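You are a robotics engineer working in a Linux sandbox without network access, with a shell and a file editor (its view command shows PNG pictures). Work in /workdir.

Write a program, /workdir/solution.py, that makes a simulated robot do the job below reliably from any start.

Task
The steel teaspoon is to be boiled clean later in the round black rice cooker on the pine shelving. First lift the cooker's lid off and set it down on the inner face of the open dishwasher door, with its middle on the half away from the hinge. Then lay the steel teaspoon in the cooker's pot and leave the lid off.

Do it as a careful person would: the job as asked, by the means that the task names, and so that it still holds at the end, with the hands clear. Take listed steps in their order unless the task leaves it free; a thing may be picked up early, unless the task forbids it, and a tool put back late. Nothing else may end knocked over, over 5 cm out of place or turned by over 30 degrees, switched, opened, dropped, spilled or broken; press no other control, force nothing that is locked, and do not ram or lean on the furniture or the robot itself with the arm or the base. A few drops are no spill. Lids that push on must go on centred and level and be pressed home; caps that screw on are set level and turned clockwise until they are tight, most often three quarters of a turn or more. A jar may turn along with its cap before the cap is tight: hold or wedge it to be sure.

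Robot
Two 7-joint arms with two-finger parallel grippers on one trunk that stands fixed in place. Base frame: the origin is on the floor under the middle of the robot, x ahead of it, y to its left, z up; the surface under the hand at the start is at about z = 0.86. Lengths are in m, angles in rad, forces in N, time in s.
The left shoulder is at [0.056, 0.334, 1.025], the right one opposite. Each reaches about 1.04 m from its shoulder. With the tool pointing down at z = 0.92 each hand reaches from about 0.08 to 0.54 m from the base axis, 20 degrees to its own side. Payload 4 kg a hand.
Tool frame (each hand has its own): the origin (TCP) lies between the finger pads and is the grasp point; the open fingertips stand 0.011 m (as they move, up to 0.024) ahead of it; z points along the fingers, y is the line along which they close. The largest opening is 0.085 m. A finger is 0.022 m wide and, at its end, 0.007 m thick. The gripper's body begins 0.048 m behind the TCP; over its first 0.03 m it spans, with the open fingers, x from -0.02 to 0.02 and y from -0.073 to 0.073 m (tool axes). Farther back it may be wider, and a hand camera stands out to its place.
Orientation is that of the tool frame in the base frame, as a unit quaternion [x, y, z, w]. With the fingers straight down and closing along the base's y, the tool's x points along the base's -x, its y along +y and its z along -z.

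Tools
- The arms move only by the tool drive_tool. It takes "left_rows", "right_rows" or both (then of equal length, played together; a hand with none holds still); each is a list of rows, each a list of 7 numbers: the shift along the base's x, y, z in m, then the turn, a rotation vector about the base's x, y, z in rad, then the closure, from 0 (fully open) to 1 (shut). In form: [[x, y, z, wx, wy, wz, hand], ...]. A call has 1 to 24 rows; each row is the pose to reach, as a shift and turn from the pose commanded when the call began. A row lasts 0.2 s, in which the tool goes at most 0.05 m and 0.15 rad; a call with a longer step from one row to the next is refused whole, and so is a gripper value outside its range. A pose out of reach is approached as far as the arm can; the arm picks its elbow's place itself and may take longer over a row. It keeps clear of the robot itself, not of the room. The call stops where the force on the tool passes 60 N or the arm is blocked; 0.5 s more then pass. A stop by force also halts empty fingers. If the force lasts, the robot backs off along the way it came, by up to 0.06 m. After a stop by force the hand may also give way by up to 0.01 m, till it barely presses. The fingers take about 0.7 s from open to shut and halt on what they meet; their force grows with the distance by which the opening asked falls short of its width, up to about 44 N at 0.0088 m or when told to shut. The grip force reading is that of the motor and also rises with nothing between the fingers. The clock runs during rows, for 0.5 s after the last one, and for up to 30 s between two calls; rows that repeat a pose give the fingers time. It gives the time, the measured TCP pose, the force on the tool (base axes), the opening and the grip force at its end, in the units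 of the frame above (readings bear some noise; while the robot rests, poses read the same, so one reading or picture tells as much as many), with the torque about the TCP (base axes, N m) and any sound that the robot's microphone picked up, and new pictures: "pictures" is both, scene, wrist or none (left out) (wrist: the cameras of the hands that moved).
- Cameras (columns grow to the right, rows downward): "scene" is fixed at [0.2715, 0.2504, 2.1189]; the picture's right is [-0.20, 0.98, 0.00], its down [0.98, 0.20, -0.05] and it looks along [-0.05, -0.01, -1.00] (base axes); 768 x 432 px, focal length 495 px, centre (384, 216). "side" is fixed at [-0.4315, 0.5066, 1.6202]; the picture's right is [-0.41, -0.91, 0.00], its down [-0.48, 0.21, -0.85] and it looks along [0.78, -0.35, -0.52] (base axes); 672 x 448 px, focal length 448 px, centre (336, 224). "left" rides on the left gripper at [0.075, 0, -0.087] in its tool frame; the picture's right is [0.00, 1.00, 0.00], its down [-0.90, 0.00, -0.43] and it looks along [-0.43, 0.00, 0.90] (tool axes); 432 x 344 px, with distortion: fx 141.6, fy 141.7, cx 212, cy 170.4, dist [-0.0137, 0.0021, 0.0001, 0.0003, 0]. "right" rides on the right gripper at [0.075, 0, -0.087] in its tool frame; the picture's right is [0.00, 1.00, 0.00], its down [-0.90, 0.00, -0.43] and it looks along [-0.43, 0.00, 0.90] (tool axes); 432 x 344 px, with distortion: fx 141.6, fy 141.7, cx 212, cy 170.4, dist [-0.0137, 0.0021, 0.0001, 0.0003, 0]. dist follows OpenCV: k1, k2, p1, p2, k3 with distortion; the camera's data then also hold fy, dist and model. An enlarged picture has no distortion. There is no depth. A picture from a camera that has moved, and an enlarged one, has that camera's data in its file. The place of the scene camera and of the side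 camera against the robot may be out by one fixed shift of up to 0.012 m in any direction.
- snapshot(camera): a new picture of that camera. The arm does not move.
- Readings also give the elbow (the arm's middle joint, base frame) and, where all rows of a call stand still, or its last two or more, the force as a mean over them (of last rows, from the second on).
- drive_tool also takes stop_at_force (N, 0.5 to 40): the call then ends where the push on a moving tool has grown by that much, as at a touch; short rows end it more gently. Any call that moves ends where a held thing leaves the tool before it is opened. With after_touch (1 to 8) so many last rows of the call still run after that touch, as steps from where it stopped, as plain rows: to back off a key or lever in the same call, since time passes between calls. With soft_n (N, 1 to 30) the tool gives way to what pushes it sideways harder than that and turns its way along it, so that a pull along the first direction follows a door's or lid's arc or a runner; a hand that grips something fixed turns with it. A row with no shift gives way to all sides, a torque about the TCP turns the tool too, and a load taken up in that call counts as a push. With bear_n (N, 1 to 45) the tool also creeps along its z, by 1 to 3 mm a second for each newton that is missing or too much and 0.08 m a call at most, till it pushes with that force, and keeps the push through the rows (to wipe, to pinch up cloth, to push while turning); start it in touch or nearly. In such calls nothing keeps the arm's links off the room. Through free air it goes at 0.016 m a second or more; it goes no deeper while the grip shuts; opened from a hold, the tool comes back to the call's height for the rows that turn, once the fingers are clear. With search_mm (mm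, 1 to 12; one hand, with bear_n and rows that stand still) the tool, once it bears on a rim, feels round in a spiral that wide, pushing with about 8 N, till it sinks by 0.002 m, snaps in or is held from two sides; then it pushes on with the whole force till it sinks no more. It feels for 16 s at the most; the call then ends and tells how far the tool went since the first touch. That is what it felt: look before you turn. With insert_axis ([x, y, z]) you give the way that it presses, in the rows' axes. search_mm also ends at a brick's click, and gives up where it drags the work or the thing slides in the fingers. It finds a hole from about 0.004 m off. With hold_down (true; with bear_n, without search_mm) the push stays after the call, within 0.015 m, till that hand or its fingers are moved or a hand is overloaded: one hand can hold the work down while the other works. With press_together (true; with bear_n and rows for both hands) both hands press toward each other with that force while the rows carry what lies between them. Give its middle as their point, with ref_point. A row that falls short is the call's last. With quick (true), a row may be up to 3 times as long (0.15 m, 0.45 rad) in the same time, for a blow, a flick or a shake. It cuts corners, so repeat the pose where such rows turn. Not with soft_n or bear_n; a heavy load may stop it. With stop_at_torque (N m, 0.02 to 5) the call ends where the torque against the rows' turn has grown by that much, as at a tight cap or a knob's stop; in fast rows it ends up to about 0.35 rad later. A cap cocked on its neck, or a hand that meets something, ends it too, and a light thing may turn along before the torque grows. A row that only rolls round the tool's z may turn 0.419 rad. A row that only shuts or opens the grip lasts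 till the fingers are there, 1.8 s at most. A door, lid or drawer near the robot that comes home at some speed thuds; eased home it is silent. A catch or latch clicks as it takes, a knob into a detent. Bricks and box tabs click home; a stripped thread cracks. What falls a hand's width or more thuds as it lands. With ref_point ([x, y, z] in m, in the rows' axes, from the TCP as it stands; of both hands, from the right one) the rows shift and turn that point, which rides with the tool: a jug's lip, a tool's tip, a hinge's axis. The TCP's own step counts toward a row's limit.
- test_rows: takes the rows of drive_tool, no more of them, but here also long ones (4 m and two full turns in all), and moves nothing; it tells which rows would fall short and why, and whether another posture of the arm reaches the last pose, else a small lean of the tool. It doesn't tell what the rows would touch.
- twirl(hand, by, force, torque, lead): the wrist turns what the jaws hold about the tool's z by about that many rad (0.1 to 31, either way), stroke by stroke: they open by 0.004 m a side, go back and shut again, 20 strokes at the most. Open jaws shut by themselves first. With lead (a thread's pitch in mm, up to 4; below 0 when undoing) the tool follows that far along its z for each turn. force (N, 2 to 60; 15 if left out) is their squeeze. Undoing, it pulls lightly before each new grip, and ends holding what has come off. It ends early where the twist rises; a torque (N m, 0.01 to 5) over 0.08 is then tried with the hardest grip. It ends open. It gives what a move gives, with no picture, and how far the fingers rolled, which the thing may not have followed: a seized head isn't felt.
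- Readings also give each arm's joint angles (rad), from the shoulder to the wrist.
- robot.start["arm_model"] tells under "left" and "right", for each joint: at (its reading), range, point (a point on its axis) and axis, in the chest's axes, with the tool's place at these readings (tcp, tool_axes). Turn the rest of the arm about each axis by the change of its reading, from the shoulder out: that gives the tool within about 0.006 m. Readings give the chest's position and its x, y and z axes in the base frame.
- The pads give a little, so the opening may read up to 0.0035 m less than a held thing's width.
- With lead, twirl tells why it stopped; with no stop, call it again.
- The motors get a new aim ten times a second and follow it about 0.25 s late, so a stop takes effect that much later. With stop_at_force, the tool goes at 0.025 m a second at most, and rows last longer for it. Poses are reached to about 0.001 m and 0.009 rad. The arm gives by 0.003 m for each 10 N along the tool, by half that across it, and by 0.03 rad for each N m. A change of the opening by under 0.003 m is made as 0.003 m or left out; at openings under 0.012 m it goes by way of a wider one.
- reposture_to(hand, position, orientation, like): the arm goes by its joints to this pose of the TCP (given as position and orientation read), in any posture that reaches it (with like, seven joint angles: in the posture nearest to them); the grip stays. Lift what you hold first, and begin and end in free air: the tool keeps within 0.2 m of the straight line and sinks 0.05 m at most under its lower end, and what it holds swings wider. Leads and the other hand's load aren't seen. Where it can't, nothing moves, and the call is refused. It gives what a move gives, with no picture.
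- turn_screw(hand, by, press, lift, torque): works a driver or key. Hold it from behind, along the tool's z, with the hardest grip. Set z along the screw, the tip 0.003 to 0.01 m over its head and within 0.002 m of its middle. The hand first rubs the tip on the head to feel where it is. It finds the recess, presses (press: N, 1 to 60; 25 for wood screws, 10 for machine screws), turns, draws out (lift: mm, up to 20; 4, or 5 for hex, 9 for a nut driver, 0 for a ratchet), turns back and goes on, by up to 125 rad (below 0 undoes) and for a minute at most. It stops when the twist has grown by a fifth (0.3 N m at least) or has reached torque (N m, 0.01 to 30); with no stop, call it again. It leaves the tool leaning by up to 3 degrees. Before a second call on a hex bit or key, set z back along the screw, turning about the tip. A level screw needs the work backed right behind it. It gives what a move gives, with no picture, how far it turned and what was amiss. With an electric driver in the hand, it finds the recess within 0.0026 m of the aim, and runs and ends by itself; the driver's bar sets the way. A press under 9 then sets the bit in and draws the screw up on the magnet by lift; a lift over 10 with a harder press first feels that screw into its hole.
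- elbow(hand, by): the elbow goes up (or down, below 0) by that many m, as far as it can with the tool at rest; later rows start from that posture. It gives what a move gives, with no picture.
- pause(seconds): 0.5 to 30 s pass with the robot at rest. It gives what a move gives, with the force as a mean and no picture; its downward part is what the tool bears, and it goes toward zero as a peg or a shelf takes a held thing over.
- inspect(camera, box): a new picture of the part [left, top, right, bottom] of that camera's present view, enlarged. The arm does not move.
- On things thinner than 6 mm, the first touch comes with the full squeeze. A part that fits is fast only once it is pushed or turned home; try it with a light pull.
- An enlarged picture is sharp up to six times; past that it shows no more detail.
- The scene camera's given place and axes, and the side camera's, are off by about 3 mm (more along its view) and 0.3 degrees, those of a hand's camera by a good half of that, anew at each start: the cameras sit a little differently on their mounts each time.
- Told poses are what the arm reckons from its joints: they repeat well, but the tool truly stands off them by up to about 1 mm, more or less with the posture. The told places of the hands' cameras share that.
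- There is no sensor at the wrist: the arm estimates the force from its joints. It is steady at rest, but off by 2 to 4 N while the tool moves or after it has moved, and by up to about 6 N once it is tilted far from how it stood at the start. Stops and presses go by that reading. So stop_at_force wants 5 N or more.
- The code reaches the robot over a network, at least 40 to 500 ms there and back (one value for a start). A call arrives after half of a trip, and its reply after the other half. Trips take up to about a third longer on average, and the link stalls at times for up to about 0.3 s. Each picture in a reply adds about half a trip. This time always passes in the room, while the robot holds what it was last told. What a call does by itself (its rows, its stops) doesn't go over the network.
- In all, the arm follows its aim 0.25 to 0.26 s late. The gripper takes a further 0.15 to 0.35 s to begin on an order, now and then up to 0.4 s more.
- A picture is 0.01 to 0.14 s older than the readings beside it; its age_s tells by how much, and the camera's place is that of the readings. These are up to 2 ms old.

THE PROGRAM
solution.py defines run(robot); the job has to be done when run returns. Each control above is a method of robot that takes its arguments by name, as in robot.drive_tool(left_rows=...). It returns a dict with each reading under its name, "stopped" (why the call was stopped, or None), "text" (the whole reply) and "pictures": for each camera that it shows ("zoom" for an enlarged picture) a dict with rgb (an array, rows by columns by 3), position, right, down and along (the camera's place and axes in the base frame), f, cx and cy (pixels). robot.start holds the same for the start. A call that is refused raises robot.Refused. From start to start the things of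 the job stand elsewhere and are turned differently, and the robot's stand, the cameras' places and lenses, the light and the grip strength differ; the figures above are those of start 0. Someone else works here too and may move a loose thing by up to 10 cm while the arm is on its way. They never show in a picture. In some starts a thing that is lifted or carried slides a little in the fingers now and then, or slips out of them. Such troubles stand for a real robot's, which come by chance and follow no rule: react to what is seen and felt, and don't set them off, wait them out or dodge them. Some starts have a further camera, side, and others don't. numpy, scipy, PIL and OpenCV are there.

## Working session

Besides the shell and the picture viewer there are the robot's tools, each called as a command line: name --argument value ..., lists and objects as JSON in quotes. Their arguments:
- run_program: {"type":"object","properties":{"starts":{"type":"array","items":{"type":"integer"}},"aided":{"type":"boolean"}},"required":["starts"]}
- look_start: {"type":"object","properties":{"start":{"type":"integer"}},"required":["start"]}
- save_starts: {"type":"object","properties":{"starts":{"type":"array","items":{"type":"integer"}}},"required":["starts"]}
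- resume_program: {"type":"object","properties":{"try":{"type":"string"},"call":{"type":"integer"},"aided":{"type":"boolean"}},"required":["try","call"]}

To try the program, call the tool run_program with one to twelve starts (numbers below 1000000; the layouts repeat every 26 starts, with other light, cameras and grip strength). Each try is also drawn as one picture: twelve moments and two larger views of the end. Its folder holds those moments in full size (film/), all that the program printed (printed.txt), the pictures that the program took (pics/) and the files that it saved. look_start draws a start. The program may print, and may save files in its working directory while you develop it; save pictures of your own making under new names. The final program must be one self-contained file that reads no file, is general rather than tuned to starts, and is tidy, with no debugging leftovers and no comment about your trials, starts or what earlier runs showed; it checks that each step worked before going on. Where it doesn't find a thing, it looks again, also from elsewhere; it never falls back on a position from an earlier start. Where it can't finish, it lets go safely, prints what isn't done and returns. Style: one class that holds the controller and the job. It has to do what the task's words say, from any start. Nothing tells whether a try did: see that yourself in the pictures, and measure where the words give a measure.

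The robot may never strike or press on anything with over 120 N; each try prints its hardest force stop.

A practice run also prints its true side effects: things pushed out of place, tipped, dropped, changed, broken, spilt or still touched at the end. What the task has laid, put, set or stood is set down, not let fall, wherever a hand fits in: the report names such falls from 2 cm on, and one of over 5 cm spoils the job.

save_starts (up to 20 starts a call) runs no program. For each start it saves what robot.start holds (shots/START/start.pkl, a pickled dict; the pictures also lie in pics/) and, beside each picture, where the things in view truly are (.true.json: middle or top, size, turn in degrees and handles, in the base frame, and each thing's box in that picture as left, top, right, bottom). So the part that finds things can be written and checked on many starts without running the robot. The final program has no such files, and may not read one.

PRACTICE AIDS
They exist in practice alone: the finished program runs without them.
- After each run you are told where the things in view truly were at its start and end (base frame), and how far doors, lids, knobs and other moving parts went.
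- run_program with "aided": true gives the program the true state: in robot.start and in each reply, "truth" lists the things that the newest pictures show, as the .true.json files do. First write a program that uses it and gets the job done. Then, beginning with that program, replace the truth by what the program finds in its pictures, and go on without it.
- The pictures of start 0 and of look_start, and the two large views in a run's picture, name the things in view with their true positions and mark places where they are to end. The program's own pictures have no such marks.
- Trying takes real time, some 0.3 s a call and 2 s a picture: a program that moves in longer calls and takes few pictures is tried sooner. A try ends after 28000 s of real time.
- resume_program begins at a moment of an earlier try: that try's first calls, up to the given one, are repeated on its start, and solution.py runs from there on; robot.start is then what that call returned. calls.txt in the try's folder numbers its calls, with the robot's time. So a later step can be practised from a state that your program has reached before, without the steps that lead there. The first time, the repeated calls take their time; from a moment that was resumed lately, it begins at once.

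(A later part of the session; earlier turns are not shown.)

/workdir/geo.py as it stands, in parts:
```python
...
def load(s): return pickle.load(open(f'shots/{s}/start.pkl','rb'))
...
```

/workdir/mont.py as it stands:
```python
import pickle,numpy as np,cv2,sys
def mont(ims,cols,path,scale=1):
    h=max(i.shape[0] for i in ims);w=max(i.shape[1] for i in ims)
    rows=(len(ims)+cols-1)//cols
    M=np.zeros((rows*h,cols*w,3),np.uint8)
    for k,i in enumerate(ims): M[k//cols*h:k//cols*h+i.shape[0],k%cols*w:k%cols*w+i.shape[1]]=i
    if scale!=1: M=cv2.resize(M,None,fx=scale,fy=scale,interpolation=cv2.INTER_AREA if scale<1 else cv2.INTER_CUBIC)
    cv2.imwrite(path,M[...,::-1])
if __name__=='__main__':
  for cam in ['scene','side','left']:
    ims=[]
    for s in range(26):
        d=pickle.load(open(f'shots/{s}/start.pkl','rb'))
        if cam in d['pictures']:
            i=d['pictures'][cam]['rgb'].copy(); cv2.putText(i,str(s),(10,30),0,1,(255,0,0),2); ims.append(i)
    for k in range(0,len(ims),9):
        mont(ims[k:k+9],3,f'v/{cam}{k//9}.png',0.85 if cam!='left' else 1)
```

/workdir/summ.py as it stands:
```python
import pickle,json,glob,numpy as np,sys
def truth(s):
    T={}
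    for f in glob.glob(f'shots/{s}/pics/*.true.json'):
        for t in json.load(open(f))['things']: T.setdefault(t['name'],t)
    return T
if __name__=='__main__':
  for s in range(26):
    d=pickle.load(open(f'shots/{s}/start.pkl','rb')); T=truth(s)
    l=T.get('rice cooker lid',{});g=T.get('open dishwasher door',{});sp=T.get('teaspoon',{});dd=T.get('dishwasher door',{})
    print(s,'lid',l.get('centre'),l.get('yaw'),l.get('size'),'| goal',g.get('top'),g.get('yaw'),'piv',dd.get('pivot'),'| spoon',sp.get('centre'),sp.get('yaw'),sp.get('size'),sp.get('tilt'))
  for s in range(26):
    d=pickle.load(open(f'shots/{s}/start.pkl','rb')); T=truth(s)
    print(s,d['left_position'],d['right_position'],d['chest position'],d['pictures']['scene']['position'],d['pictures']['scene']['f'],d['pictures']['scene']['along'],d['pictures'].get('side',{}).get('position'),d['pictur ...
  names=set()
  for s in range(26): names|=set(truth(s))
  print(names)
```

run_program --starts '[0,1,13,24]' --aided true

```text
start 0: the program ran to its end; ended at 98 s after 53 calls; force stops 0; side effects: none; picture: runs/008_start0/film.png
truly, at the start (base frame, m): rice cooker lid middle [0.576, 0.324, 1.01], turned 41.0 degrees; open dishwasher door top [0.205, -0.049, 1.008], turned 0.0 degrees; teaspoon middle [0.301, 0.64, 1.085], turned -76.0 degrees; towel roll middle [0.566, -0.27, 1.051]; vinegar mister button middle [0.653, -0.38, 0.981], slid to -0.0 (shut 0.0, open 0.004); vinegar mister cap middle [0.653, -0.38, 0.978], turned -70.0 degrees; wooden scrubbing brush middle [0.49, -0.52, 0.907], turned 0.0 degrees; dishwasher door middle [0.281, -0.05, 0.987], turned to 89.0 degrees (shut 0.0, open 89.0); sump cover middle [0.535, -0.077, 0.987], turned 0.0 degrees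; sugar jar middle [0.517, 0.312, 1.511], turned -90.0 degrees; rice jar middle [0.506, 0.442, 1.509], turned -90.0 degrees; water mister button middle [0.684, -0.429, 0.981], slid to -0.0 (shut 0.0, open 0.004); water mister cap middle [0.684, -0.429, 0.978], turned -70.0 degrees; potted plant middle [0.024, 0.609, 1.185], turned 0.0 degrees; vinegar mister middle [0.653, -0.38, 0.915], turned -70.0 degrees; sugar jar clip middle [0.452, 0.312, 1.585], turned to -0.0 degrees (shut 0.0, open 80.0)
truly, at the end (base frame, m): rice cooker lid middle [0.229, -0.044, 1.041], turned -21.0 degrees; open dishwasher door top [0.205, -0.049, 1.008], turned 0.0 degrees; teaspoon middle [0.58, 0.323, 0.922], turned 179.0 degrees; cooker top [0.576, 0.324, 0.915], turned 41.0 degrees; towel roll middle [0.566, -0.27, 1.051]; vinegar mister button middle [0.653, -0.38, 0.981], slid to -0.0 (shut 0.0, open 0.004); vinegar mister cap middle [0.653, -0.38, 0.978], turned -70.0 degrees; wooden scrubbing brush middle [0.49, -0.52, 0.907], turned 0.0 degrees; rice cooker middle [0.576, 0.324, 0.922], turned 41.0 degrees; dishwasher door middle [0.281, -0.049, 0.987], turned to 89.0 degrees (shut 0.0, open 89.0); sump cover middle [0.535, -0.077, 0.987], turned 0.0 degrees; water mister button middle [0.684, -0.429, 0.981], slid to -0.0 (shut 0.0, open 0.004); water mister cap middle [0.684, -0.429, 0.978], turned -70.0 degrees; sugar jar middle [0.517, 0.312, 1.511], turned -90.0 degrees; vinegar mister middle [0.653, -0.38, 0.915], turned -70.0 degrees; turmeric jar lid middle [0.501, 0.263, 0.809], turned to -0.0 degrees (shut 0.0, open 150.0)
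truly, parts that move: vinegar mister button slides from 0 (shut) to 4 (open) mm: -0 at the start, -0 to -0 on the way, -0 at the end; dishwasher door turns from 0 (shut) to 89 (open) degrees: 89 at the start, 89 to 89 on the way, 89 at the end; water mister button slides from 0 (shut) to 4 (open) mm: -0 at the start, -0 to -0 on the way, -0 at the end; sugar jar clip turns from 0 (shut) to 80 (open) degrees: -0 at the start, -0 to -0 on the way, -0 at the end; turmeric jar lid turns from 0 (shut) to 150 (open) degrees: -0 at the start, -0 to -0 on the way, -0 at the end; rice cooker heat dial turns from 210 (shut) to 0 (open) degrees: 210 at the start, 210 to 210 on the way, 210 at the end; water tank slides from 0 (shut) to 200 (open) mm: 0 at the start, 0 to 0 on the way, 0 at the end; chickpea jar lid turns from 0 (shut) to 150 (open) degrees: -0 at the start, -0 to -0 on the way, -0 at the end
Done: the lid is on the dishwasher door and the teaspoon is in the pot.

start 1: the program ran to its end; ended at 101 s after 56 calls; force stops 0; side effects: none; picture: runs/008_start1/film.png
truly, at the start (base frame, m): rice cooker lid middle [0.603, 0.328, 1.01], turned -93.0 degrees; open dishwasher door top [0.205, -0.049, 1.008], turned 0.0 degrees; teaspoon middle [0.257, 0.677, 1.085], turned -118.0 degrees; towel roll middle [0.566, -0.27, 1.051]; vinegar mister button middle [0.653, -0.38, 0.981], slid to -0.0 (shut 0.0, open 0.004); vinegar mister cap middle [0.653, -0.38, 0.978], turned -70.0 degrees; wooden scrubbing brush middle [0.49, -0.52, 0.907], turned 0.0 degrees; dishwasher door middle [0.281, -0.05, 0.987], turned to 89.0 degrees (shut 0.0, open 89.0); sugar jar middle [0.517, 0.312, 1.511], turned -90.0 degrees; sump cover middle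 [0.535, -0.077, 0.987], turned 0.0 degrees; rice jar middle [0.506, 0.442, 1.509], turned -90.0 degrees; water mister button middle [0.684, -0.429, 0.981], slid to -0.0 (shut 0.0, open 0.004); water mister cap middle [0.684, -0.429, 0.978], turned -70.0 degrees; vinegar mister middle [0.653, -0.38, 0.915], turned -70.0 degrees; potted plant middle [0.024, 0.609, 1.185], turned 0.0 degrees; lid middle [0.48, -0.172, 0.812], turned 0.0 degrees
truly, at the end (base frame, m): rice cooker lid middle [0.229, -0.04, 1.041], turned -161.0 degrees; open dishwasher door top [0.205, -0.049, 1.008], turned 0.0 degrees; teaspoon middle [0.605, 0.33, 0.922], turned 180.0 degrees; cooker top [0.603, 0.328, 0.915], turned -93.0 degrees; towel roll middle [0.566, -0.27, 1.051]; rice cooker heat dial middle [0.493, 0.334, 0.912], turned to 210.0 degrees (shut 210.0, open 0.0); vinegar mister button middle [0.653, -0.38, 0.981], slid to -0.0 (shut 0.0, open 0.004); vinegar mister cap middle [0.653, -0.38, 0.978], turned -70.0 degrees; wooden scrubbing brush middle [0.49, -0.52, 0.907], turned 0.0 degrees; dishwasher door middle [0.281, -0.049, 0.987], turned to 89.0 degrees (shut 0.0, open 89.0); sump cover middle [0.535, -0.077, 0.987], turned 0.0 degrees; rice cooker middle [0.603, 0.328, 0.922], turned -93.0 degrees; water mister button middle [0.684, -0.429, 0.981], slid to -0.0 (shut 0.0, open 0.004); water mister cap middle [0.684, -0.429, 0.978], turned -70.0 degrees; sugar jar middle [0.517, 0.312, 1.511], turned -90.0 degrees; vinegar mister middle [0.653, -0.38, 0.915], turned -70.0 degrees
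truly, parts that move: vinegar mister button slides from 0 (shut) to 4 (open) mm: -0 at the start, -0 to -0 on the way, -0 at the end; dishwasher door turns from 0 (shut) to 89 (open) degrees: 89 at the start, 89 to 89 on the way, 89 at the end; water mister button slides from 0 (shut) to 4 (open) mm: -0 at the start, -0 to -0 on the way, -0 at the end; tub light button slides from 0 (shut) to 2 (open) mm: -0 at the start, -0 to -0 on the way, -0 at the end; rice cooker heat dial turns from 210 (shut) to 0 (open) degrees: 210 at the start, 210 to 210 on the way, 210 at the end; turmeric jar lid turns from 0 (shut) to 150 (open) degrees: -0 at the start, -0 to -0 on the way, -0 at the end; herbs jar lid turns from 0 (shut) to 150 (open) degrees: -0 at the start, -0 to -0 on the way, -0 at the end; water tank slides from 0 (shut) to 200 (open) mm: 0 at the start, 0 to 0 on the way, 0 at the end
Done: the lid is on the dishwasher door and the teaspoon is in the pot.

start 13: the program ran to its end; ended at 104 s after 50 calls; force stops 0; side effects: none; picture: runs/008_start13/film.png
truly, at the start (base frame, m): rice cooker lid middle [0.617, 0.365, 1.01], turned -35.0 degrees; open dishwasher door top [0.255, 0.001, 1.008], turned 0.0 degrees; teaspoon middle [0.39, 0.748, 1.085], turned 119.0 degrees; towel roll middle [0.616, -0.22, 1.051]; wooden scrubbing brush middle [0.54, -0.47, 0.907], turned 0.0 degrees; potted plant middle [0.074, 0.659, 1.185], turned 0.0 degrees; dishwasher door middle [0.331, 0.0, 0.987], turned to 89.0 degrees (shut 0.0, open 89.0); sugar jar middle [0.567, 0.362, 1.511], turned -90.0 degrees; sump cover middle [0.585, -0.027, 0.987], turned 0.0 degrees; vinegar mister middle [0.703, -0.33, 0.915], turned -70.0 degrees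; rice jar middle [0.556, 0.492, 1.509], turned -90.0 degrees; lid middle [0.53, -0.122, 0.812], turned 0.0 degrees; sugar jar clip middle [0.502, 0.362, 1.585], turned to -0.0 degrees (shut 0.0, open 80.0); water mister middle [0.734, -0.379, 0.915], turned -70.0 degrees; rice jar clip middle [0.5, 0.492, 1.582], turned to -0.0 degrees (shut 0.0, open 80.0); tub light button middle [0.529, 0.016, 1.336], slid to -0.0 (shut 0.0, open 0.002)
truly, at the end (base frame, m): rice cooker lid middle [0.278, 0.006, 1.041], turned -99.0 degrees; open dishwasher door top [0.255, 0.001, 1.008], turned 0.0 degrees; teaspoon middle [0.621, 0.362, 0.922], turned -176.0 degrees; cooker top [0.617, 0.365, 0.915], turned -35.0 degrees; towel roll middle [0.616, -0.22, 1.051]; rice cooker heat dial middle [0.554, 0.275, 0.912], turned to 210.0 degrees (shut 210.0, open 0.0); wooden scrubbing brush middle [0.54, -0.47, 0.907], turned 0.0 degrees; rice cooker middle [0.617, 0.365, 0.922], turned -35.0 degrees; sugar jar middle [0.567, 0.362, 1.511], turned -90.0 degrees; dishwasher door middle [0.331, 0.001, 0.987], turned to 89.0 degrees (shut 0.0, open 89.0); turmeric jar lid middle [0.551, 0.313, 0.809], turned to -0.0 degrees (shut 0.0, open 150.0); dishwasher filter middle [0.585, 0.091, 0.98], turned 0.0 degrees; rice jar middle [0.556, 0.492, 1.509], turned -90.0 degrees; sump cover middle [0.585, -0.027, 0.987], turned 0.0 degrees; vinegar mister middle [0.703, -0.33, 0.915], turned -70.0 degrees; lentils jar middle [0.583, 0.202, 1.526], turned -88.0 degrees
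truly, parts that move: dishwasher door turns from 0 (shut) to 89 (open) degrees: 89 at the start, 89 to 89 on the way, 89 at the end; sugar jar clip turns from 0 (shut) to 80 (open) degrees: -0 at the start, -0 to -0 on the way, -0 at the end; rice jar clip turns from 0 (shut) to 80 (open) degrees: -0 at the start, -0 to -0 on the way, -0 at the end; tub light button slides from 0 (shut) to 2 (open) mm: -0 at the start, -0 to -0 on the way, -0 at the end; rice cooker heat dial turns from 210 (shut) to 0 (open) degrees: 210 at the start, 210 to 210 on the way, 210 at the end; buckwheat jar clip turns from 0 (shut) to 80 (open) degrees: -0 at the start, -0 to -0 on the way, -0 at the end; turmeric jar lid turns from 0 (shut) to 150 (open) degrees: -0 at the start, -0 to -0 on the way, -0 at the end; water tank slides from 0 (shut) to 200 (open) mm: 0 at the start, 0 to 0 on the way, 0 at the end
Done: the lid is on the dishwasher door and the teaspoon is in the pot.

start 24: the program ran to its end; ended at 126 s after 66 calls; force stops 0; side effects: teaspoon was let fall 3 cm into its place; picture: runs/008_start24/film.png
truly, at the start (base frame, m): rice cooker lid middle [0.835, 0.421, 1.01], turned -91.0 degrees; open dishwasher door top [0.355, 0.001, 1.008], turned 0.0 degrees; teaspoon middle [0.412, 0.658, 1.085], turned 112.0 degrees; dishwasher door middle [0.431, 0.0, 0.987], turned to 89.0 degrees (shut 0.0, open 89.0); towel roll middle [0.716, -0.22, 1.051]; wooden scrubbing brush middle [0.64, -0.47, 0.907], turned 0.0 degrees; potted plant middle [0.174, 0.659, 1.185], turned 0.0 degrees; sugar jar middle [0.667, 0.362, 1.511], turned -90.0 degrees; rice jar middle [0.656, 0.492, 1.509], turned -90.0 degrees
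truly, at the end (base frame, m): rice cooker lid middle [0.378, 0.008, 1.041], turned -150.0 degrees; open dishwasher door top [0.355, 0.001, 1.008], turned 0.0 degrees; teaspoon middle [0.835, 0.427, 0.922], turned 172.0 degrees; cooker top [0.835, 0.421, 0.915], turned -91.0 degrees; rice cooker heat dial middle [0.725, 0.422, 0.912], turned to 210.0 degrees (shut 210.0, open 0.0); sugar jar middle [0.667, 0.362, 1.511], turned -90.0 degrees; dishwasher door middle [0.431, 0.001, 0.987], turned to 89.0 degrees (shut 0.0, open 89.0); towel roll middle [0.716, -0.22, 1.051]; wooden scrubbing brush middle [0.64, -0.47, 0.907], turned 0.0 degrees; dishwasher filter middle [0.685, 0.091, 0.98], turned 0.0 degrees; rice jar middle [0.656, 0.492, 1.509], turned -90.0 degrees; rice cooker middle [0.835, 0.421, 0.922], turned -91.0 degrees; turmeric jar middle [0.647, 0.311, 0.766], turned -60.0 degrees; potted plant middle [0.174, 0.659, 1.185], turned 0.0 degrees; herbs jar middle [0.646, 0.228, 0.766], turned -70.0 degrees
truly, parts that move: dishwasher door turns from 0 (shut) to 89 (open) degrees: 89 at the start, 89 to 89 on the way, 89 at the end; water tank slides from 0 (shut) to 200 (open) mm: 0 at the start, 0 to 0 on the way, 0 at the end; rice cooker heat dial turns from 210 (shut) to 0 (open) degrees: 210 at the start, 210 to 210 on the way, 210 at the end; chickpea jar lid turns from 0 (shut) to 150 (open) degrees: -0 at the start, -0 to -0 on the way, -0 at the end; spray arm hub turns from 0 (shut) to 360 (open) degrees: -0 at the start, -0 to -0 on the way, 0 at the end; turmeric jar clip turns from 0 (shut) to 80 (open) degrees: -0 at the start, -0 to -0 on the way, -0 at the end; herbs jar clip turns from 0 (shut) to 80 (open) degrees: -0 at the start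, -0 to -0 on the way, -0 at the end; beans jar clip turns from 0 (shut) to 80 (open) degrees: -0 at the start, -0 to -0 on the way, -0 at the end
Done: the lid is on the dishwasher door and the teaspoon is in the pot.
```

```bash
cd /workdir && cp main.py main_v1.py && cut -c1-230 runs/008_start24/log.txt
```

```text
0 __init__ 0.0 [0.317 0.333 1.248] F [0.0, 0.0, 0.0] gap 0.0851 q [ 1.5 -0.3  1.   1.3  0.3  2.   2.7] 
      TRUE rice cooker lid [0.835, 0.421, 1.01] -91.0 0 [0.978, 1.041]
      TRUE teaspoon [0.412, 0.658, 1.085] 112.0 13 [1.075, 1.095]
1 go_home<find_door 8.7 [0.28 0.33 1.24] F [0.5, 0.1, 0.6] gap 0.0851 q [-0.  -0.6  0.   1.7  0.   1.5  0. ] 
    see 1 find_door 0.5 [0.431 0.005 0.   ] [ 0.   0.  -0.1]
3 go<find_door 11.8 [0.432 0.215 1.199] F [-0.5, 0.4, -0.4] gap 0.0851 q [ 0.3 -0.1  0.2  1.6 -0.3  1.3  0.7]  left joints allow a turn about the tool's z of: [2.269, -3.84]
    cal 0.3995992930698487 [-2.098  1.652 -2.895]
    see 2 find_door 0.53 [0.428 0.002 0.   ] [ 0.   0.  -0.3]
5 go<find_door 15.1 [0.5   0.382 1.149] F [1.3, -0.8, -1.6] gap 0.0851 q [ 0.1 -0.1  0.3  1.8 -0.1  0.8  0.2]  left joints allow a turn about the tool's z of: [2.967, -3.316]
6 go<find_disc 16.3 [0.581 0.382 1.151] F [2.1, -2.1, -0.9] gap 0.0851 q [ 0.1  0.   0.3  1.8 -0.2  0.7  0.3]  left joints allow a turn about the tool's z of: [2.618, -3.316]
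    see 3 find_disc<move_lid 0.41 [0.831 0.42  0.978] [0. 0. 0.]
    plan (array([0.831, 0.42 , 1.033]), array([  5., -46.,   7.]), 'clear', 0.041)
8 go<grip_lid 18.6 [0.777 0.414 1.085] F [2.7, -1.1, -0.1] gap 0.0703 q [ 0.1  0.5  0.3  1.4 -0.3  0.5  0.3]  left joints allow a turn about the tool's z of: [3.84, -3.84]
    see 4 lid_from_close<grip_lid 0.33 [0.833 0.421 0.978] [0. 0. 0.]
    see 4 lid_from_close<grip_lid 0.6 [0.832 0.421 0.978] [0. 0. 0.]
10 go<grip_lid 20.1 [0.802 0.417 1.06 ] F [3.3, -1.0, 0.2] gap 0.0703 q [ 0.   0.6  0.3  1.3 -0.4  0.4  0.3]  left joints allow a turn about the tool's z of: [3.84, -3.84]
11 touch_down<grip_lid 23.6 [0.831 0.421 1.034] F [2.9, -1.0, -0.2] gap 0.0703 q [ 0.   0.7  0.3  1.3 -0.4  0.4  0.3]  left joints allow a turn about the tool's z of: [3.665, -3.84]
12 set_gap<grip_lid 25.6 [0.832 0.42  1.033] F [2.1, -0.7, -0.4] gap 0.0433 q [ 0.   0.7  0.3  1.3 -0.4  0.4  0.3]  left joints allow a turn about the tool's z of: [3.665, -3.84]
13 carry_lid<move_lid 27.1 [0.832 0.421 1.058] F [1.1, -0.1, -5.3] gap 0.0433 q [ 0.   0.7  0.3  1.2 -0.3  0.5  0.2]  left joints allow a turn about the tool's z of: [3.665, -3.665]
      TRUE rice cooker lid [0.835, 0.421, 1.035] -91.0 0 [1.003, 1.066]
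14 carry_lid<move_lid 32.5 [0.421 0.095 1.092] F [0.8, 0.8, -4.7] gap 0.0426 q [ 0.6 -0.2  0.   2.2  0.   0.4 -0. ]  left joints allow a turn about the tool's z of: [4.189, -4.189]
      TRUE rice cooker lid [0.423, 0.094, 1.066] -137.0 0 [1.034, 1.098]
15 carry_lid<move_lid 34.0 [0.376 0.011 1.09 ] F [1.9, -0.3, -6.4] gap 0.0426 q [ 0.7 -0.1 -0.1  2.2 -0.   0.3  0. ]  left joints allow a turn about the tool's z of: [4.189, -4.189]
      TRUE rice cooker lid [0.378, 0.008, 1.064] -150.0 2 [1.028, 1.1]
16 touch_down<carry_lid 36.7 [0.375 0.009 1.068] F [1.9, -2.2, -6.3] gap 0.0426 q [ 0.7 -0.1 -0.   2.2 -0.1  0.2  0.1] stopped in row 10 (left hand): the force on the tool changed by as much as was asked; the commanded pose now l 
      TRUE rice cooker lid [0.376, 0.008, 1.042] -150.0 2 [1.006, 1.078]
17 set_gap<let_go 38.4 [0.376 0.01  1.068] F [0.7, -1.3, -2.0] gap 0.0707 q [ 0.7 -0.1 -0.1  2.2 -0.1  0.2  0.1]  left joints allow a turn about the tool's z of: [4.363, -4.363]
      TRUE rice cooker lid [0.378, 0.008, 1.041] -150.0 2 [1.004, 1.077]
18 go<let_go 39.4 [0.346 0.04  1.12 ] F [1.0, -1.9, -1.4] gap 0.0707 q [ 0.7 -0.3 -0.1  2.2 -0.1  0.5  0.1]  left joints allow a turn about the tool's z of: [4.189, -4.189]
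19 go<find_disc 41.1 [0.399 0.152 1.19 ] F [0.9, 0.1, -1.4] gap 0.0851 q [ 0.8 -0.2  0.5  1.6 -0.2  1.3  0.7]  left joints allow a turn about the tool's z of: [3.665, -3.84]
    see 5 find_disc<move_lid 0.41 [0.374 0.011 1.009] [0. 0. 0.]
21 go<move_lid 44.2 [0.501 0.383 1.15 ] F [1.4, -1.1, 0.2] gap 0.0851 q [ 0.4 -0.1  0.6  1.8 -0.   0.8  0.1]  left joints allow a turn about the tool's z of: [4.014, -3.316]
22 go<find_disc 45.6 [0.581 0.382 1.15 ] F [1.9, -1.5, -0.8] gap 0.0851 q [ 0.4  0.   0.6  1.8 -0.2  0.7  0.3]  left joints allow a turn about the tool's z of: [2.618, -3.316]
    see 6 find_disc<find_pot 0.37 [0.843 0.422 0.   ] [0. 0. 0.]
24 go<find_pot 48.4 [0.793 0.415 1.085] F [2.7, -0.6, -1.4] gap 0.0851 q [ 0.2  0.6  0.6  1.2 -0.6  0.7  0.4]  left joints allow a turn about the tool's z of: [3.665, -3.665]
    see 7 find_pot<move_spoon 0.16 [0.831 0.416 0.   ] [0. 0. 0.]
26 go<move_spoon 51.5 [0.5   0.382 1.151] F [2.5, -0.4, -1.8] gap 0.0851 q [ 0.5 -0.2  0.6  1.8  0.   0.8  0.1]  left joints allow a turn about the tool's z of: [4.014, -3.316]
27 go<find_spoon 54.5 [0.421 0.593 1.2  ] F [1.4, 1.3, 0.8] gap 0.0851 q [ 0.2  0.1  0.7  1.4  0.2  1.3 -0.6]  left joints allow a turn about the tool's z of: [3.665, -2.443]
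    see 8 find_spoon<move_spoon 0.25 [0.511 0.605 1.078] [  0.    0.  354.4]
29 go<find_spoon 57.0 [0.412 0.613 1.201] F [1.5, 2.1, -0.7] gap 0.0851 q [ 0.2  0.2  0.9  1.3  0.2  1.5 -1. ]  left joints allow a turn about the tool's z of: [4.189, -2.967]
    see 9 find_spoon<move_spoon 0.32 [0.347 0.613 1.078] [  0.    0.  177.6]
    plan (array([0.355, 0.613, 1.104]), array([ 1., 20., -2.]), 'clear', 0.025)
31 go<grip_spoon 61.9 [0.365 0.612 1.152] F [3.5, 2.1, 0.3] gap 0.038 q [-0.3  0.5  0.5  1.   0.   2.   0.9]  left joints allow a turn about the tool's z of: [2.443, -4.363]
    see 10 spoon_from_close<grip_spoon 0.23 [0.359 0.608 1.078] [  0.    0.  185.3]
33 go<grip_spoon 63.3 [0.368 0.607 1.123] F [0.9, 2.5, 0.4] gap 0.0281 q [-0.3  0.5  0.6  1.1  0.   1.9  0.7]  left joints allow a turn about the tool's z of: [2.618, -4.363]
34 touch_down<grip_spoon 65.9 [0.368 0.608 1.103] F [2.3, 3.0, 1.3] gap 0.0281 q [-0.3  0.5  0.6  1.2  0.   1.8  0.7] stopped in row 8 (left hand): the force on the tool changed by as much as was asked; the commanded pose now li l
35 go<grip_spoon 66.7 [0.368 0.608 1.105] F [2.4, 2.6, 0.7] gap 0.0281 q [-0.3  0.5  0.6  1.2  0.   1.8  0.7]  left joints allow a turn about the tool's z of: [2.618, -4.363]
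    see 11 spoon_from_close<grip_spoon 0.25 [0.347 0.616 1.078] [  0.    0.  181.7]
37 set_gap<grip_spoon 68.7 [0.368 0.608 1.105] F [2.5, 2.7, 0.7] gap 0.0 q [-0.3  0.5  0.6  1.2  0.   1.8  0.7]  left joints allow a turn about the tool's z of: [2.618, -4.363]
38 set_gap<grip_spoon 70.2 [0.368 0.608 1.105] F [2.4, 2.6, 0.6] gap 0.0281 q [-0.3  0.5  0.6  1.2  0.   1.8  0.7]  left joints allow a turn about the tool's z of: [2.618, -4.363]
39 go<grip_spoon 71.7 [0.421 0.582 1.18 ] F [1.5, 0.8, -1.0] gap 0.0281 q [-0.3  0.5  0.5  0.9 -0.1  2.   0.8]  left joints allow a turn about the tool's z of: [2.443, -4.014]
40 go<find_spoon 74.7 [0.422 0.593 1.2  ] F [3.1, 0.3, -0.8] gap 0.0847 q [ 0.1  0.   0.6  1.4  0.2  1.3 -0.7]  left joints allow a turn about the tool's z of: [3.665, -2.443]
    see 12 find_spoon<move_spoon 0.29 [0.407 0.658 1.078] [  0.    0.  108.8]
    plan (array([0.409, 0.656, 1.104]), array([  3.,   5., -71.]), 'clear', 0.024)
42 go<grip_spoon 81.0 [0.415 0.63  1.162] F [1.7, 1.0, -1.1] gap 0.0376 q [-0.4  0.4  0.4  1.  -0.1  1.8  2. ]  left joints allow a turn about the tool's z of: [1.047, -5.585]
43 go<grip_spoon 82.0 [0.412 0.654 1.154] F [0.3, 0.5, 0.2] gap 0.0376 q [-0.5  0.4  0.4  1.  -0.1  1.8  2.1]  left joints allow a turn about the tool's z of: [1.047, -5.585]
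    see 13 spoon_from_close<grip_spoon 0.28 [0.409 0.661 1.078] [  0.    0.  111.7]
45 go<grip_spoon 83.7 [0.411 0.659 1.123] F [0.7, 0.8, -1.8] gap 0.0277 q [-0.4  0.4  0.4  1.1 -0.1  1.7  2. ]  left joints allow a turn about the tool's z of: [1.222, -5.585]
46 touch_down<grip_spoon 86.4 [0.412 0.659 1.103] F [3.1, 1.1, -2.2] gap 0.0277 q [-0.4  0.4  0.5  1.1 -0.1  1.6  2. ] stopped in row 8 (left hand): the force on the tool changed by as much as was asked; the commanded pose now li 
47 go<grip_spoon 87.2 [0.412 0.659 1.105] F [3.1, 1.4, -1.3] gap 0.0277 q [-0.4  0.4  0.5  1.1 -0.1  1.6  2. ]  left joints allow a turn about the tool's z of: [1.222, -5.76]
    see 14 spoon_from_close<grip_spoon 0.26 [0.403 0.661 1.078] [  0.    0.  111.1]
49 set_gap<grip_spoon 89.0 [0.412 0.659 1.105] F [3.0, 0.9, -0.8] gap 0.0065 q [-0.4  0.4  0.5  1.1 -0.1  1.6  2. ]  left joints allow a turn about the tool's z of: [1.222, -5.76]
      TRUE teaspoon [0.412, 0.658, 1.085] 109.0 14 [1.075, 1.096]
50 carry_spoon<move_spoon 90.5 [0.411 0.659 1.135] F [2.5, 0.6, -1.4] gap 0.0065 q [-0.4  0.5  0.4  1.  -0.1  1.7  2. ]  left joints allow a turn about the tool's z of: [1.047, -5.585]
      TRUE teaspoon [0.411, 0.658, 1.115] 109.0 14 [1.105, 1.126]
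      TRUE teaspoon [0.411, 0.658, 1.116] 109.0 14 [1.105, 1.126]
52 carry_spoon<move_spoon 92.3 [0.422 0.582 1.181] F [0.6, 2.3, -0.3] gap 0.003 q [-0.3  0.3  0.4  1.  -0.1  1.8  1.9]  left joints allow a turn about the tool's z of: [1.222, -5.411]
      TRUE teaspoon [0.425, 0.58, 1.164] 103.0 85 [1.146, 1.181]
    plan (array([0.823, 0.423, 0.951]), array([ -2., -21.,   6.]), 'clear', 0.013)
53 carry_spoon<move_spoon 100.8 [0.737 0.407 1.089] F [1.3, -1.4, -1.5] gap 0.003 q [ 0.   0.4  0.2  1.4 -0.2  0.6  0.2]  left joints allow a turn about the tool's z of: [3.665, -3.84]
      TRUE teaspoon [0.747, 0.411, 1.08] 174.0 94 [1.022, 1.138]
54 carry_spoon<move_spoon 102.4 [0.831 0.417 1.066] F [1.7, -1.0, -1.5] gap 0.003 q [-0.   0.7  0.2  1.1 -0.2  0.7  0.1]  left joints allow a turn about the tool's z of: [3.491, -3.665]
      TRUE teaspoon [0.842, 0.421, 1.057] 174.0 94 [0.998, 1.116]
56 carry_spoon<move_spoon 106.4 [0.823 0.422 0.995] F [1.6, -0.5, -1.1] gap 0.0027 q [-0.1  1.   0.2  0.5 -0.2  1.3  0.1]  left joints allow a turn about the tool's z of: [3.142, -3.316]
      TRUE teaspoon [0.828, 0.425, 0.985] 178.0 87 [0.94, 1.03]
57 touch_down<carry_spoon 110.7 [0.825 0.422 0.951] F [2.1, 0.4, 0.7] gap 0.0027 q [-0.1  1.   0.1  0.7 -0.2  1.1  0.1] stopped in row 18 (left hand): the force on the tool changed by as much as was asked; the commanded pose now l
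      TRUE teaspoon [0.828, 0.425, 0.946] 177.0 89 [0.908, 0.983]
59 set_gap<carry_spoon 112.4 [0.822 0.423 0.952] F [0.8, -0.3, -1.0] gap 0.022 q [-0.1  1.   0.1  0.7 -0.2  1.1  0.1]  left joints allow a turn about the tool's z of: [3.142, -3.316]
      TRUE teaspoon [0.835, 0.427, 0.922] 172.0 0 [0.915, 0.929]
60 go<carry_spoon 115.0 [0.832 0.417 1.064] F [1.4, -0.8, -1.6] gap 0.022 q [-0.   0.7  0.2  1.1 -0.2  0.7  0.1]  left joints allow a turn about the tool's z of: [3.491, -3.665]
61 go<carry_spoon 118.8 [0.5   0.382 1.151] F [1.2, -0.5, -1.6] gap 0.022 q [ 0.1 -0.1  0.2  1.8 -0.1  0.8  0.2]  left joints allow a turn about the tool's z of: [2.967, -3.316]
62 go<find_disc 120.6 [0.58  0.381 1.149] F [0.1, -0.9, 0.3] gap 0.0851 q [ 0.1  0.   0.3  1.8 -0.2  0.7  0.3]  left joints allow a turn about the tool's z of: [2.618, -3.316]
    see 18 find_disc<find_pot 0.34 [0.843 0.421 0.   ] [0. 0. 0.]
64 go<find_pot 123.2 [0.793 0.414 1.086] F [2.2, -0.6, -2.6] gap 0.0851 q [ 0.1  0.6  0.3  1.2 -0.3  0.6  0.2]  left joints allow a turn about the tool's z of: [3.665, -3.665]
    see 19 find_pot<move_spoon 0.16 [0.832 0.416 0.   ] [0. 0. 0.]
66 go<move_spoon 126.0 [0.499 0.383 1.15 ] F [2.2, -0.1, -1.3] gap 0.0851 q [ 0.1 -0.1  0.3  1.8 -0.1  0.8  0.2]  left joints allow a turn about the tool's z of: [2.967, -3.316]
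```

View /workdir/runs/008_start24/film.png

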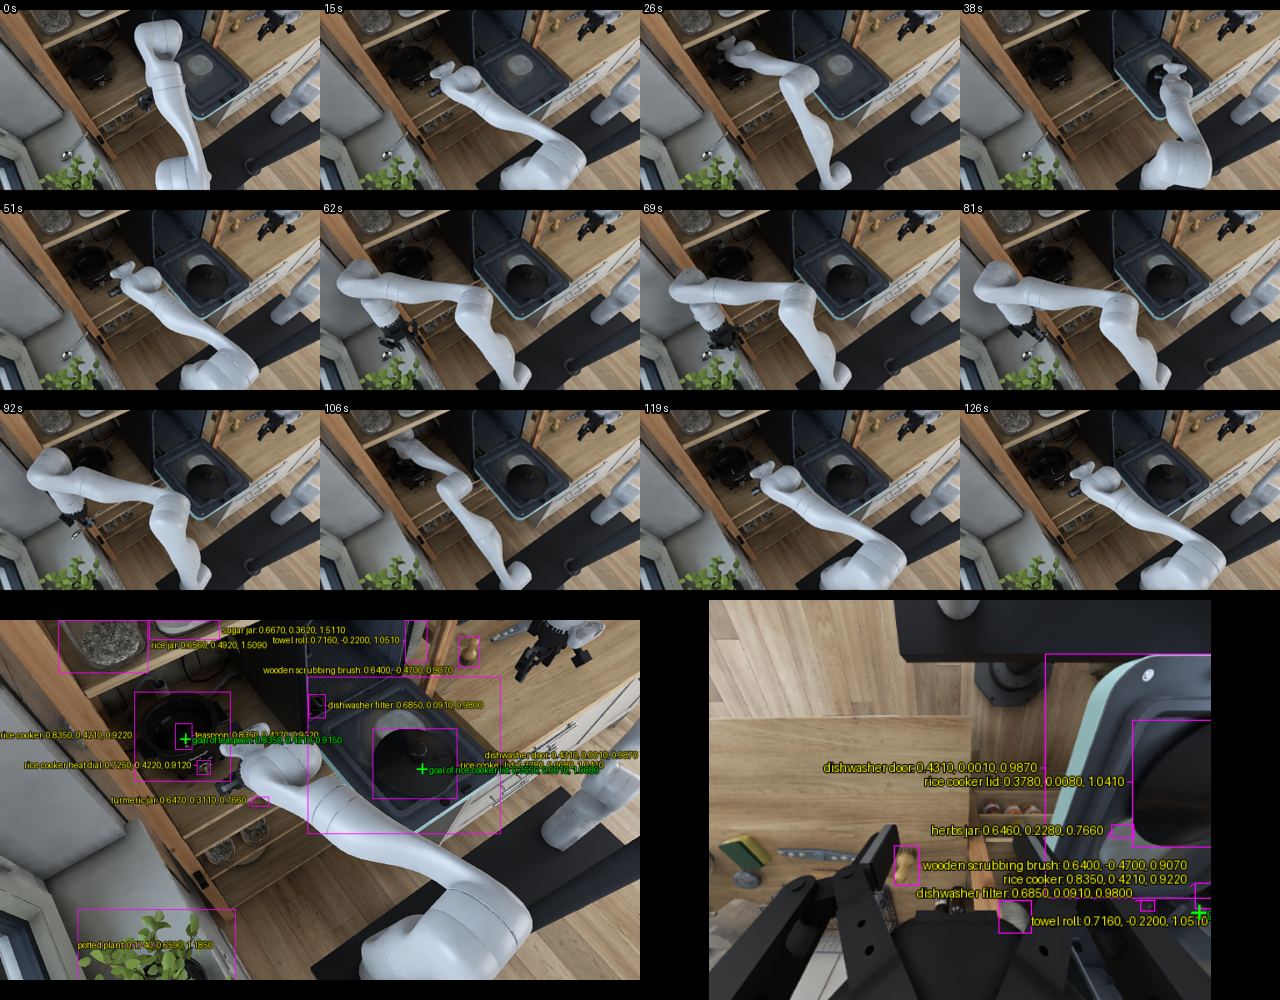

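```bash
cd /workdir && for s in 0 1 13; do echo == $s; sed -n '/find_pot/,$p' runs/008_start$s/log.txt | sed 's/left joints allow.*//; s/q \[[^]]*\]//; s/(left hand).*//' | grep -v '^[0-9]* go<' | cut -c1-150; done
```

```text
== 0
    see 6 find_disc<find_pot 0.27 [0.584 0.315 0.   ] [0. 0. 0.]
    see 7 find_pot<move_spoon 0.18 [0.582 0.323 0.   ] [0. 0. 0.]
    see 8 find_spoon<move_spoon 0.45 [0.302 0.638 1.078] [  0.    0.  284.2]
    plan (array([0.303, 0.634, 1.104]), array([ 10.,   2., 104.]), 'clear', 0.029)
    see 9 spoon_from_close<grip_spoon 0.46 [0.303 0.637 1.078] [  0.    0.  283.8]
31 touch_down<grip_spoon 60.4 [0.305 0.633 1.103] F [0.6, -0.3, 0.6] gap 0.0276  stopped in row 8 
    see 10 spoon_from_close<grip_spoon 0.39 [0.303 0.638 1.078] [  0.    0.  283.9]
34 set_gap<grip_spoon 63.5 [0.304 0.633 1.105] F [0.4, -0.1, -0.4] gap 0.0063   
35 carry_spoon<move_spoon 65.1 [0.304 0.633 1.135] F [0.7, -0.7, -1.0] gap 0.0063   
      TRUE teaspoon [0.301, 0.641, 1.115] -75.0 4 [1.105, 1.126]
      TRUE teaspoon [0.301, 0.641, 1.115] -75.0 4 [1.105, 1.125]
37 carry_spoon<move_spoon 67.4 [0.271 0.529 1.179] F [2.2, 0.5, 0.5] gap 0.0063   
      TRUE teaspoon [0.268, 0.536, 1.159] -76.0 4 [1.147, 1.17]
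    plan (array([0.573, 0.323, 0.951]), array([ -0., -18.,  -1.]), 'clear', 0.022)
38 carry_spoon<move_spoon 73.0 [0.491 0.326 1.099] F [-2.2, 1.6, 0.0] gap 0.0063   
      TRUE teaspoon [0.507, 0.326, 1.085] 180.0 30 [1.043, 1.127]
39 carry_spoon<move_spoon 74.5 [0.582 0.323 1.065] F [-1.1, 2.4, -2.0] gap 0.0063   
      TRUE teaspoon [0.6, 0.324, 1.052] 180.0 34 [1.007, 1.097]
      TRUE teaspoon [0.599, 0.324, 1.052] 180.0 34 [1.007, 1.097]
41 carry_spoon<move_spoon 78.5 [0.573 0.323 0.996] F [-0.3, 0.4, -0.6] gap 0.0063   
      TRUE teaspoon [0.584, 0.324, 0.977] 180.0 10 [0.958, 0.997]
42 touch_down<carry_spoon 83.1 [0.573 0.323 0.949] F [-1.1, 0.6, -0.5] gap 0.0063  stopped in row 19 
      TRUE teaspoon [0.584, 0.324, 0.93] -180.0 10 [0.911, 0.949]
44 set_gap<carry_spoon 85.4 [0.573 0.323 0.949] F [-0.8, 0.5, -0.5] gap 0.022   
      TRUE teaspoon [0.58, 0.323, 0.922] 179.0 0 [0.915, 0.929]
    see 14 find_disc<find_pot 0.26 [0.571 0.324 0.   ] [0. 0. 0.]
    see 15 find_disc<find_pot 0.28 [0.581 0.321 0.   ] [0. 0. 0.]
    see 16 find_pot<move_spoon 0.18 [0.582 0.324 0.   ] [0. 0. 0.]
== 1
    see 6 find_disc<find_pot 0.31 [0.615 0.328 0.   ] [0. 0. 0.]
    see 7 find_pot<move_spoon 0.17 [0.607 0.331 0.   ] [0. 0. 0.]
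    see 8 find_spoon<move_spoon 0.55 [0.258 0.676 1.078] [  0.    0.  241.7]
    plan (array([0.26 , 0.668, 1.108]), array([19.,  4., 63.]), 'clear', 0.031)
      TRUE teaspoon [0.325, 0.637, 1.085] -135.0 6 [1.076, 1.094]
      TRUE teaspoon [0.326, 0.636, 1.085] -135.0 5 [1.077, 1.093]
    see 9 spoon_from_close<grip_spoon 0.1 [0.274 0.663 1.078] [  0.    0.  247.6]
30 set_gap<grip_spoon 55.6 [0.261 0.658 1.156] F [-0.8, -2.9, 1.2] gap 0.0279   
    see 10 find_spoon<move_spoon 0.58 [0.327 0.636 1.078] [  0.   0. 225.]
    plan (array([0.322, 0.632, 1.104]), array([ 11., -11.,  45.]), 'clear', 0.021)
    see 11 spoon_from_close<grip_spoon 0.56 [0.327 0.636 1.078] [  0.   0. 225.]
37 touch_down<grip_spoon 68.9 [0.322 0.632 1.103] F [-0.7, -0.7, 0.8] gap 0.0276  stopped in row 8 
    see 12 spoon_from_close<grip_spoon 0.51 [0.327 0.637 1.078] [  0.    0.  224.8]
40 set_gap<grip_spoon 71.6 [0.322 0.632 1.106] F [-0.7, -1.9, 0.8] gap 0.0063   
      TRUE teaspoon [0.327, 0.636, 1.085] -135.0 2 [1.078, 1.093]
41 carry_spoon<move_spoon 73.0 [0.322 0.632 1.136] F [-0.4, 1.9, 0.2] gap 0.0063   
      TRUE teaspoon [0.326, 0.636, 1.115] -135.0 2 [1.108, 1.123]
43 carry_spoon<move_spoon 74.8 [0.274 0.532 1.18 ] F [0.1, -0.2, -1.7] gap 0.0063   
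      TRUE teaspoon [0.275, 0.535, 1.159] -135.0 8 [1.142, 1.175]
    plan (array([0.599, 0.33 , 0.952]), array([ -0., -17.,   0.]), 'clear', 0.022)
44 carry_spoon<move_spoon 79.7 [0.608 0.331 1.065] F [-1.6, -0.2, 1.0] gap 0.0063   
      TRUE teaspoon [0.622, 0.33, 1.049] 179.0 26 [1.012, 1.086]
46 carry_spoon<move_spoon 83.3 [0.599 0.33  0.997] F [-0.3, -0.9, -1.0] gap 0.0063   
      TRUE teaspoon [0.606, 0.33, 0.977] 180.0 3 [0.967, 0.987]
47 touch_down<carry_spoon 88.2 [0.598 0.33  0.942] F [1.5, 0.0, 0.3] gap 0.0063  stopped in row 20 
      TRUE teaspoon [0.605, 0.33, 0.922] 180.0 1 [0.915, 0.93]
49 set_gap<carry_spoon 89.7 [0.598 0.33  0.942] F [1.6, 1.5, -0.4] gap 0.0219   
      TRUE teaspoon [0.605, 0.33, 0.922] 180.0 0 [0.915, 0.929]
    see 16 find_disc<find_pot 0.29 [0.602 0.326 0.   ] [0. 0. 0.]
    see 17 find_pot<move_spoon 0.18 [0.609 0.327 0.   ] [0. 0. 0.]
== 13
    see 6 find_disc<find_pot 0.27 [0.627 0.356 0.   ] [0. 0. 0.]
    see 7 find_pot<move_spoon 0.15 [0.624 0.363 0.   ] [0. 0. 0.]
    see 8 find_spoon<move_spoon 0.35 [0.387 0.747 1.078] [  0.    0.  115.5]
    plan (array([0.383, 0.745, 1.106]), array([  5., -11., -65.]), 'clear', 0.015)
    see 9 spoon_from_close<grip_spoon 0.4 [0.39  0.748 1.078] [  0.    0.  119.3]
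32 touch_down<grip_spoon 67.2 [0.385 0.746 1.106] F [0.6, -0.5, 5.2] gap 0.0283   
    see 10 spoon_from_close<grip_spoon 0.51 [0.39  0.748 1.078] [  0.    0.  119.6]
34 set_gap<grip_spoon 69.7 [0.385 0.746 1.104] F [-0.2, -0.6, 3.9] gap 0.0065   
      TRUE teaspoon [0.389, 0.747, 1.085] 119.0 11 [1.075, 1.095]
35 carry_spoon<move_spoon 71.3 [0.386 0.745 1.132] F [0.2, -3.0, -1.9] gap 0.0065   
      TRUE teaspoon [0.39, 0.746, 1.114] 119.0 11 [1.103, 1.124]
37 carry_spoon<move_spoon 74.2 [0.317 0.58  1.18 ] F [1.0, 1.3, -1.6] gap 0.0065   
      TRUE teaspoon [0.321, 0.578, 1.16] 119.0 5 [1.148, 1.173]
    plan (array([0.616, 0.362, 0.95 ]), array([  1., -15.,   3.]), 'clear', 0.024)
38 carry_spoon<move_spoon 79.7 [0.624 0.363 1.065] F [-0.8, -0.1, 0.8] gap 0.006   
      TRUE teaspoon [0.643, 0.364, 1.055] -177.0 48 [0.998, 1.112]
      TRUE teaspoon [0.642, 0.364, 1.055] -177.0 48 [0.998, 1.112]
40 carry_spoon<move_spoon 83.9 [0.616 0.362 0.996] F [0.1, -0.4, -0.3] gap 0.006   
      TRUE teaspoon [0.628, 0.363, 0.979] -177.0 21 [0.946, 1.011]
41 touch_down<carry_spoon 88.5 [0.615 0.361 0.949] F [-0.2, 0.8, 0.5] gap 0.006  stopped in row 18 
      TRUE teaspoon [0.626, 0.362, 0.933] -176.0 12 [0.911, 0.954]
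      TRUE teaspoon [0.626, 0.362, 0.933] -176.0 12 [0.912, 0.955]
43 set_gap<carry_spoon 90.6 [0.616 0.361 0.95 ] F [0.1, -0.3, 0.6] gap 0.0221   
      TRUE teaspoon [0.621, 0.362, 0.922] -176.0 5 [0.914, 0.93]
    see 14 find_disc<find_pot 0.29 [0.627 0.356 0.   ] [0. 0. 0.]
    see 15 find_pot<move_spoon 0.16 [0.623 0.363 0.   ] [0. 0. 0.]
```

```bash
cd /workdir && cat > sv.py <<'E'
# python3 sv.py RUN:ids RUN:ids ...   (RUN = 008_start24) -> v/a.png
from geo import *
import sys
ims=[]
for a in sys.argv[1:]:
    r,ids=a.split(':')
    D=pickle.load(open(f'runs/{r}/views.pkl','rb'))
    for v in D['views']:
        if any((k.isdigit() and int(k)==v['id']) or (not k.isdigit() and k in v['who']) for k in ids.split(',')):
            i=(255*(v['rgb']/255)**0.7).astype(np.uint8).copy()
            cv2.putText(i,f"{r[9:]}:{v['id']}",(5,20),0,0.6,(255,0,0),2);ims.append(i)
mont(ims,min(4,len(ims)),'v/a.png')
E
python3 sv.py 008_start24:6,7,8,9,12,13,14,15,16,17,18,19
```

```text
(no output)
```

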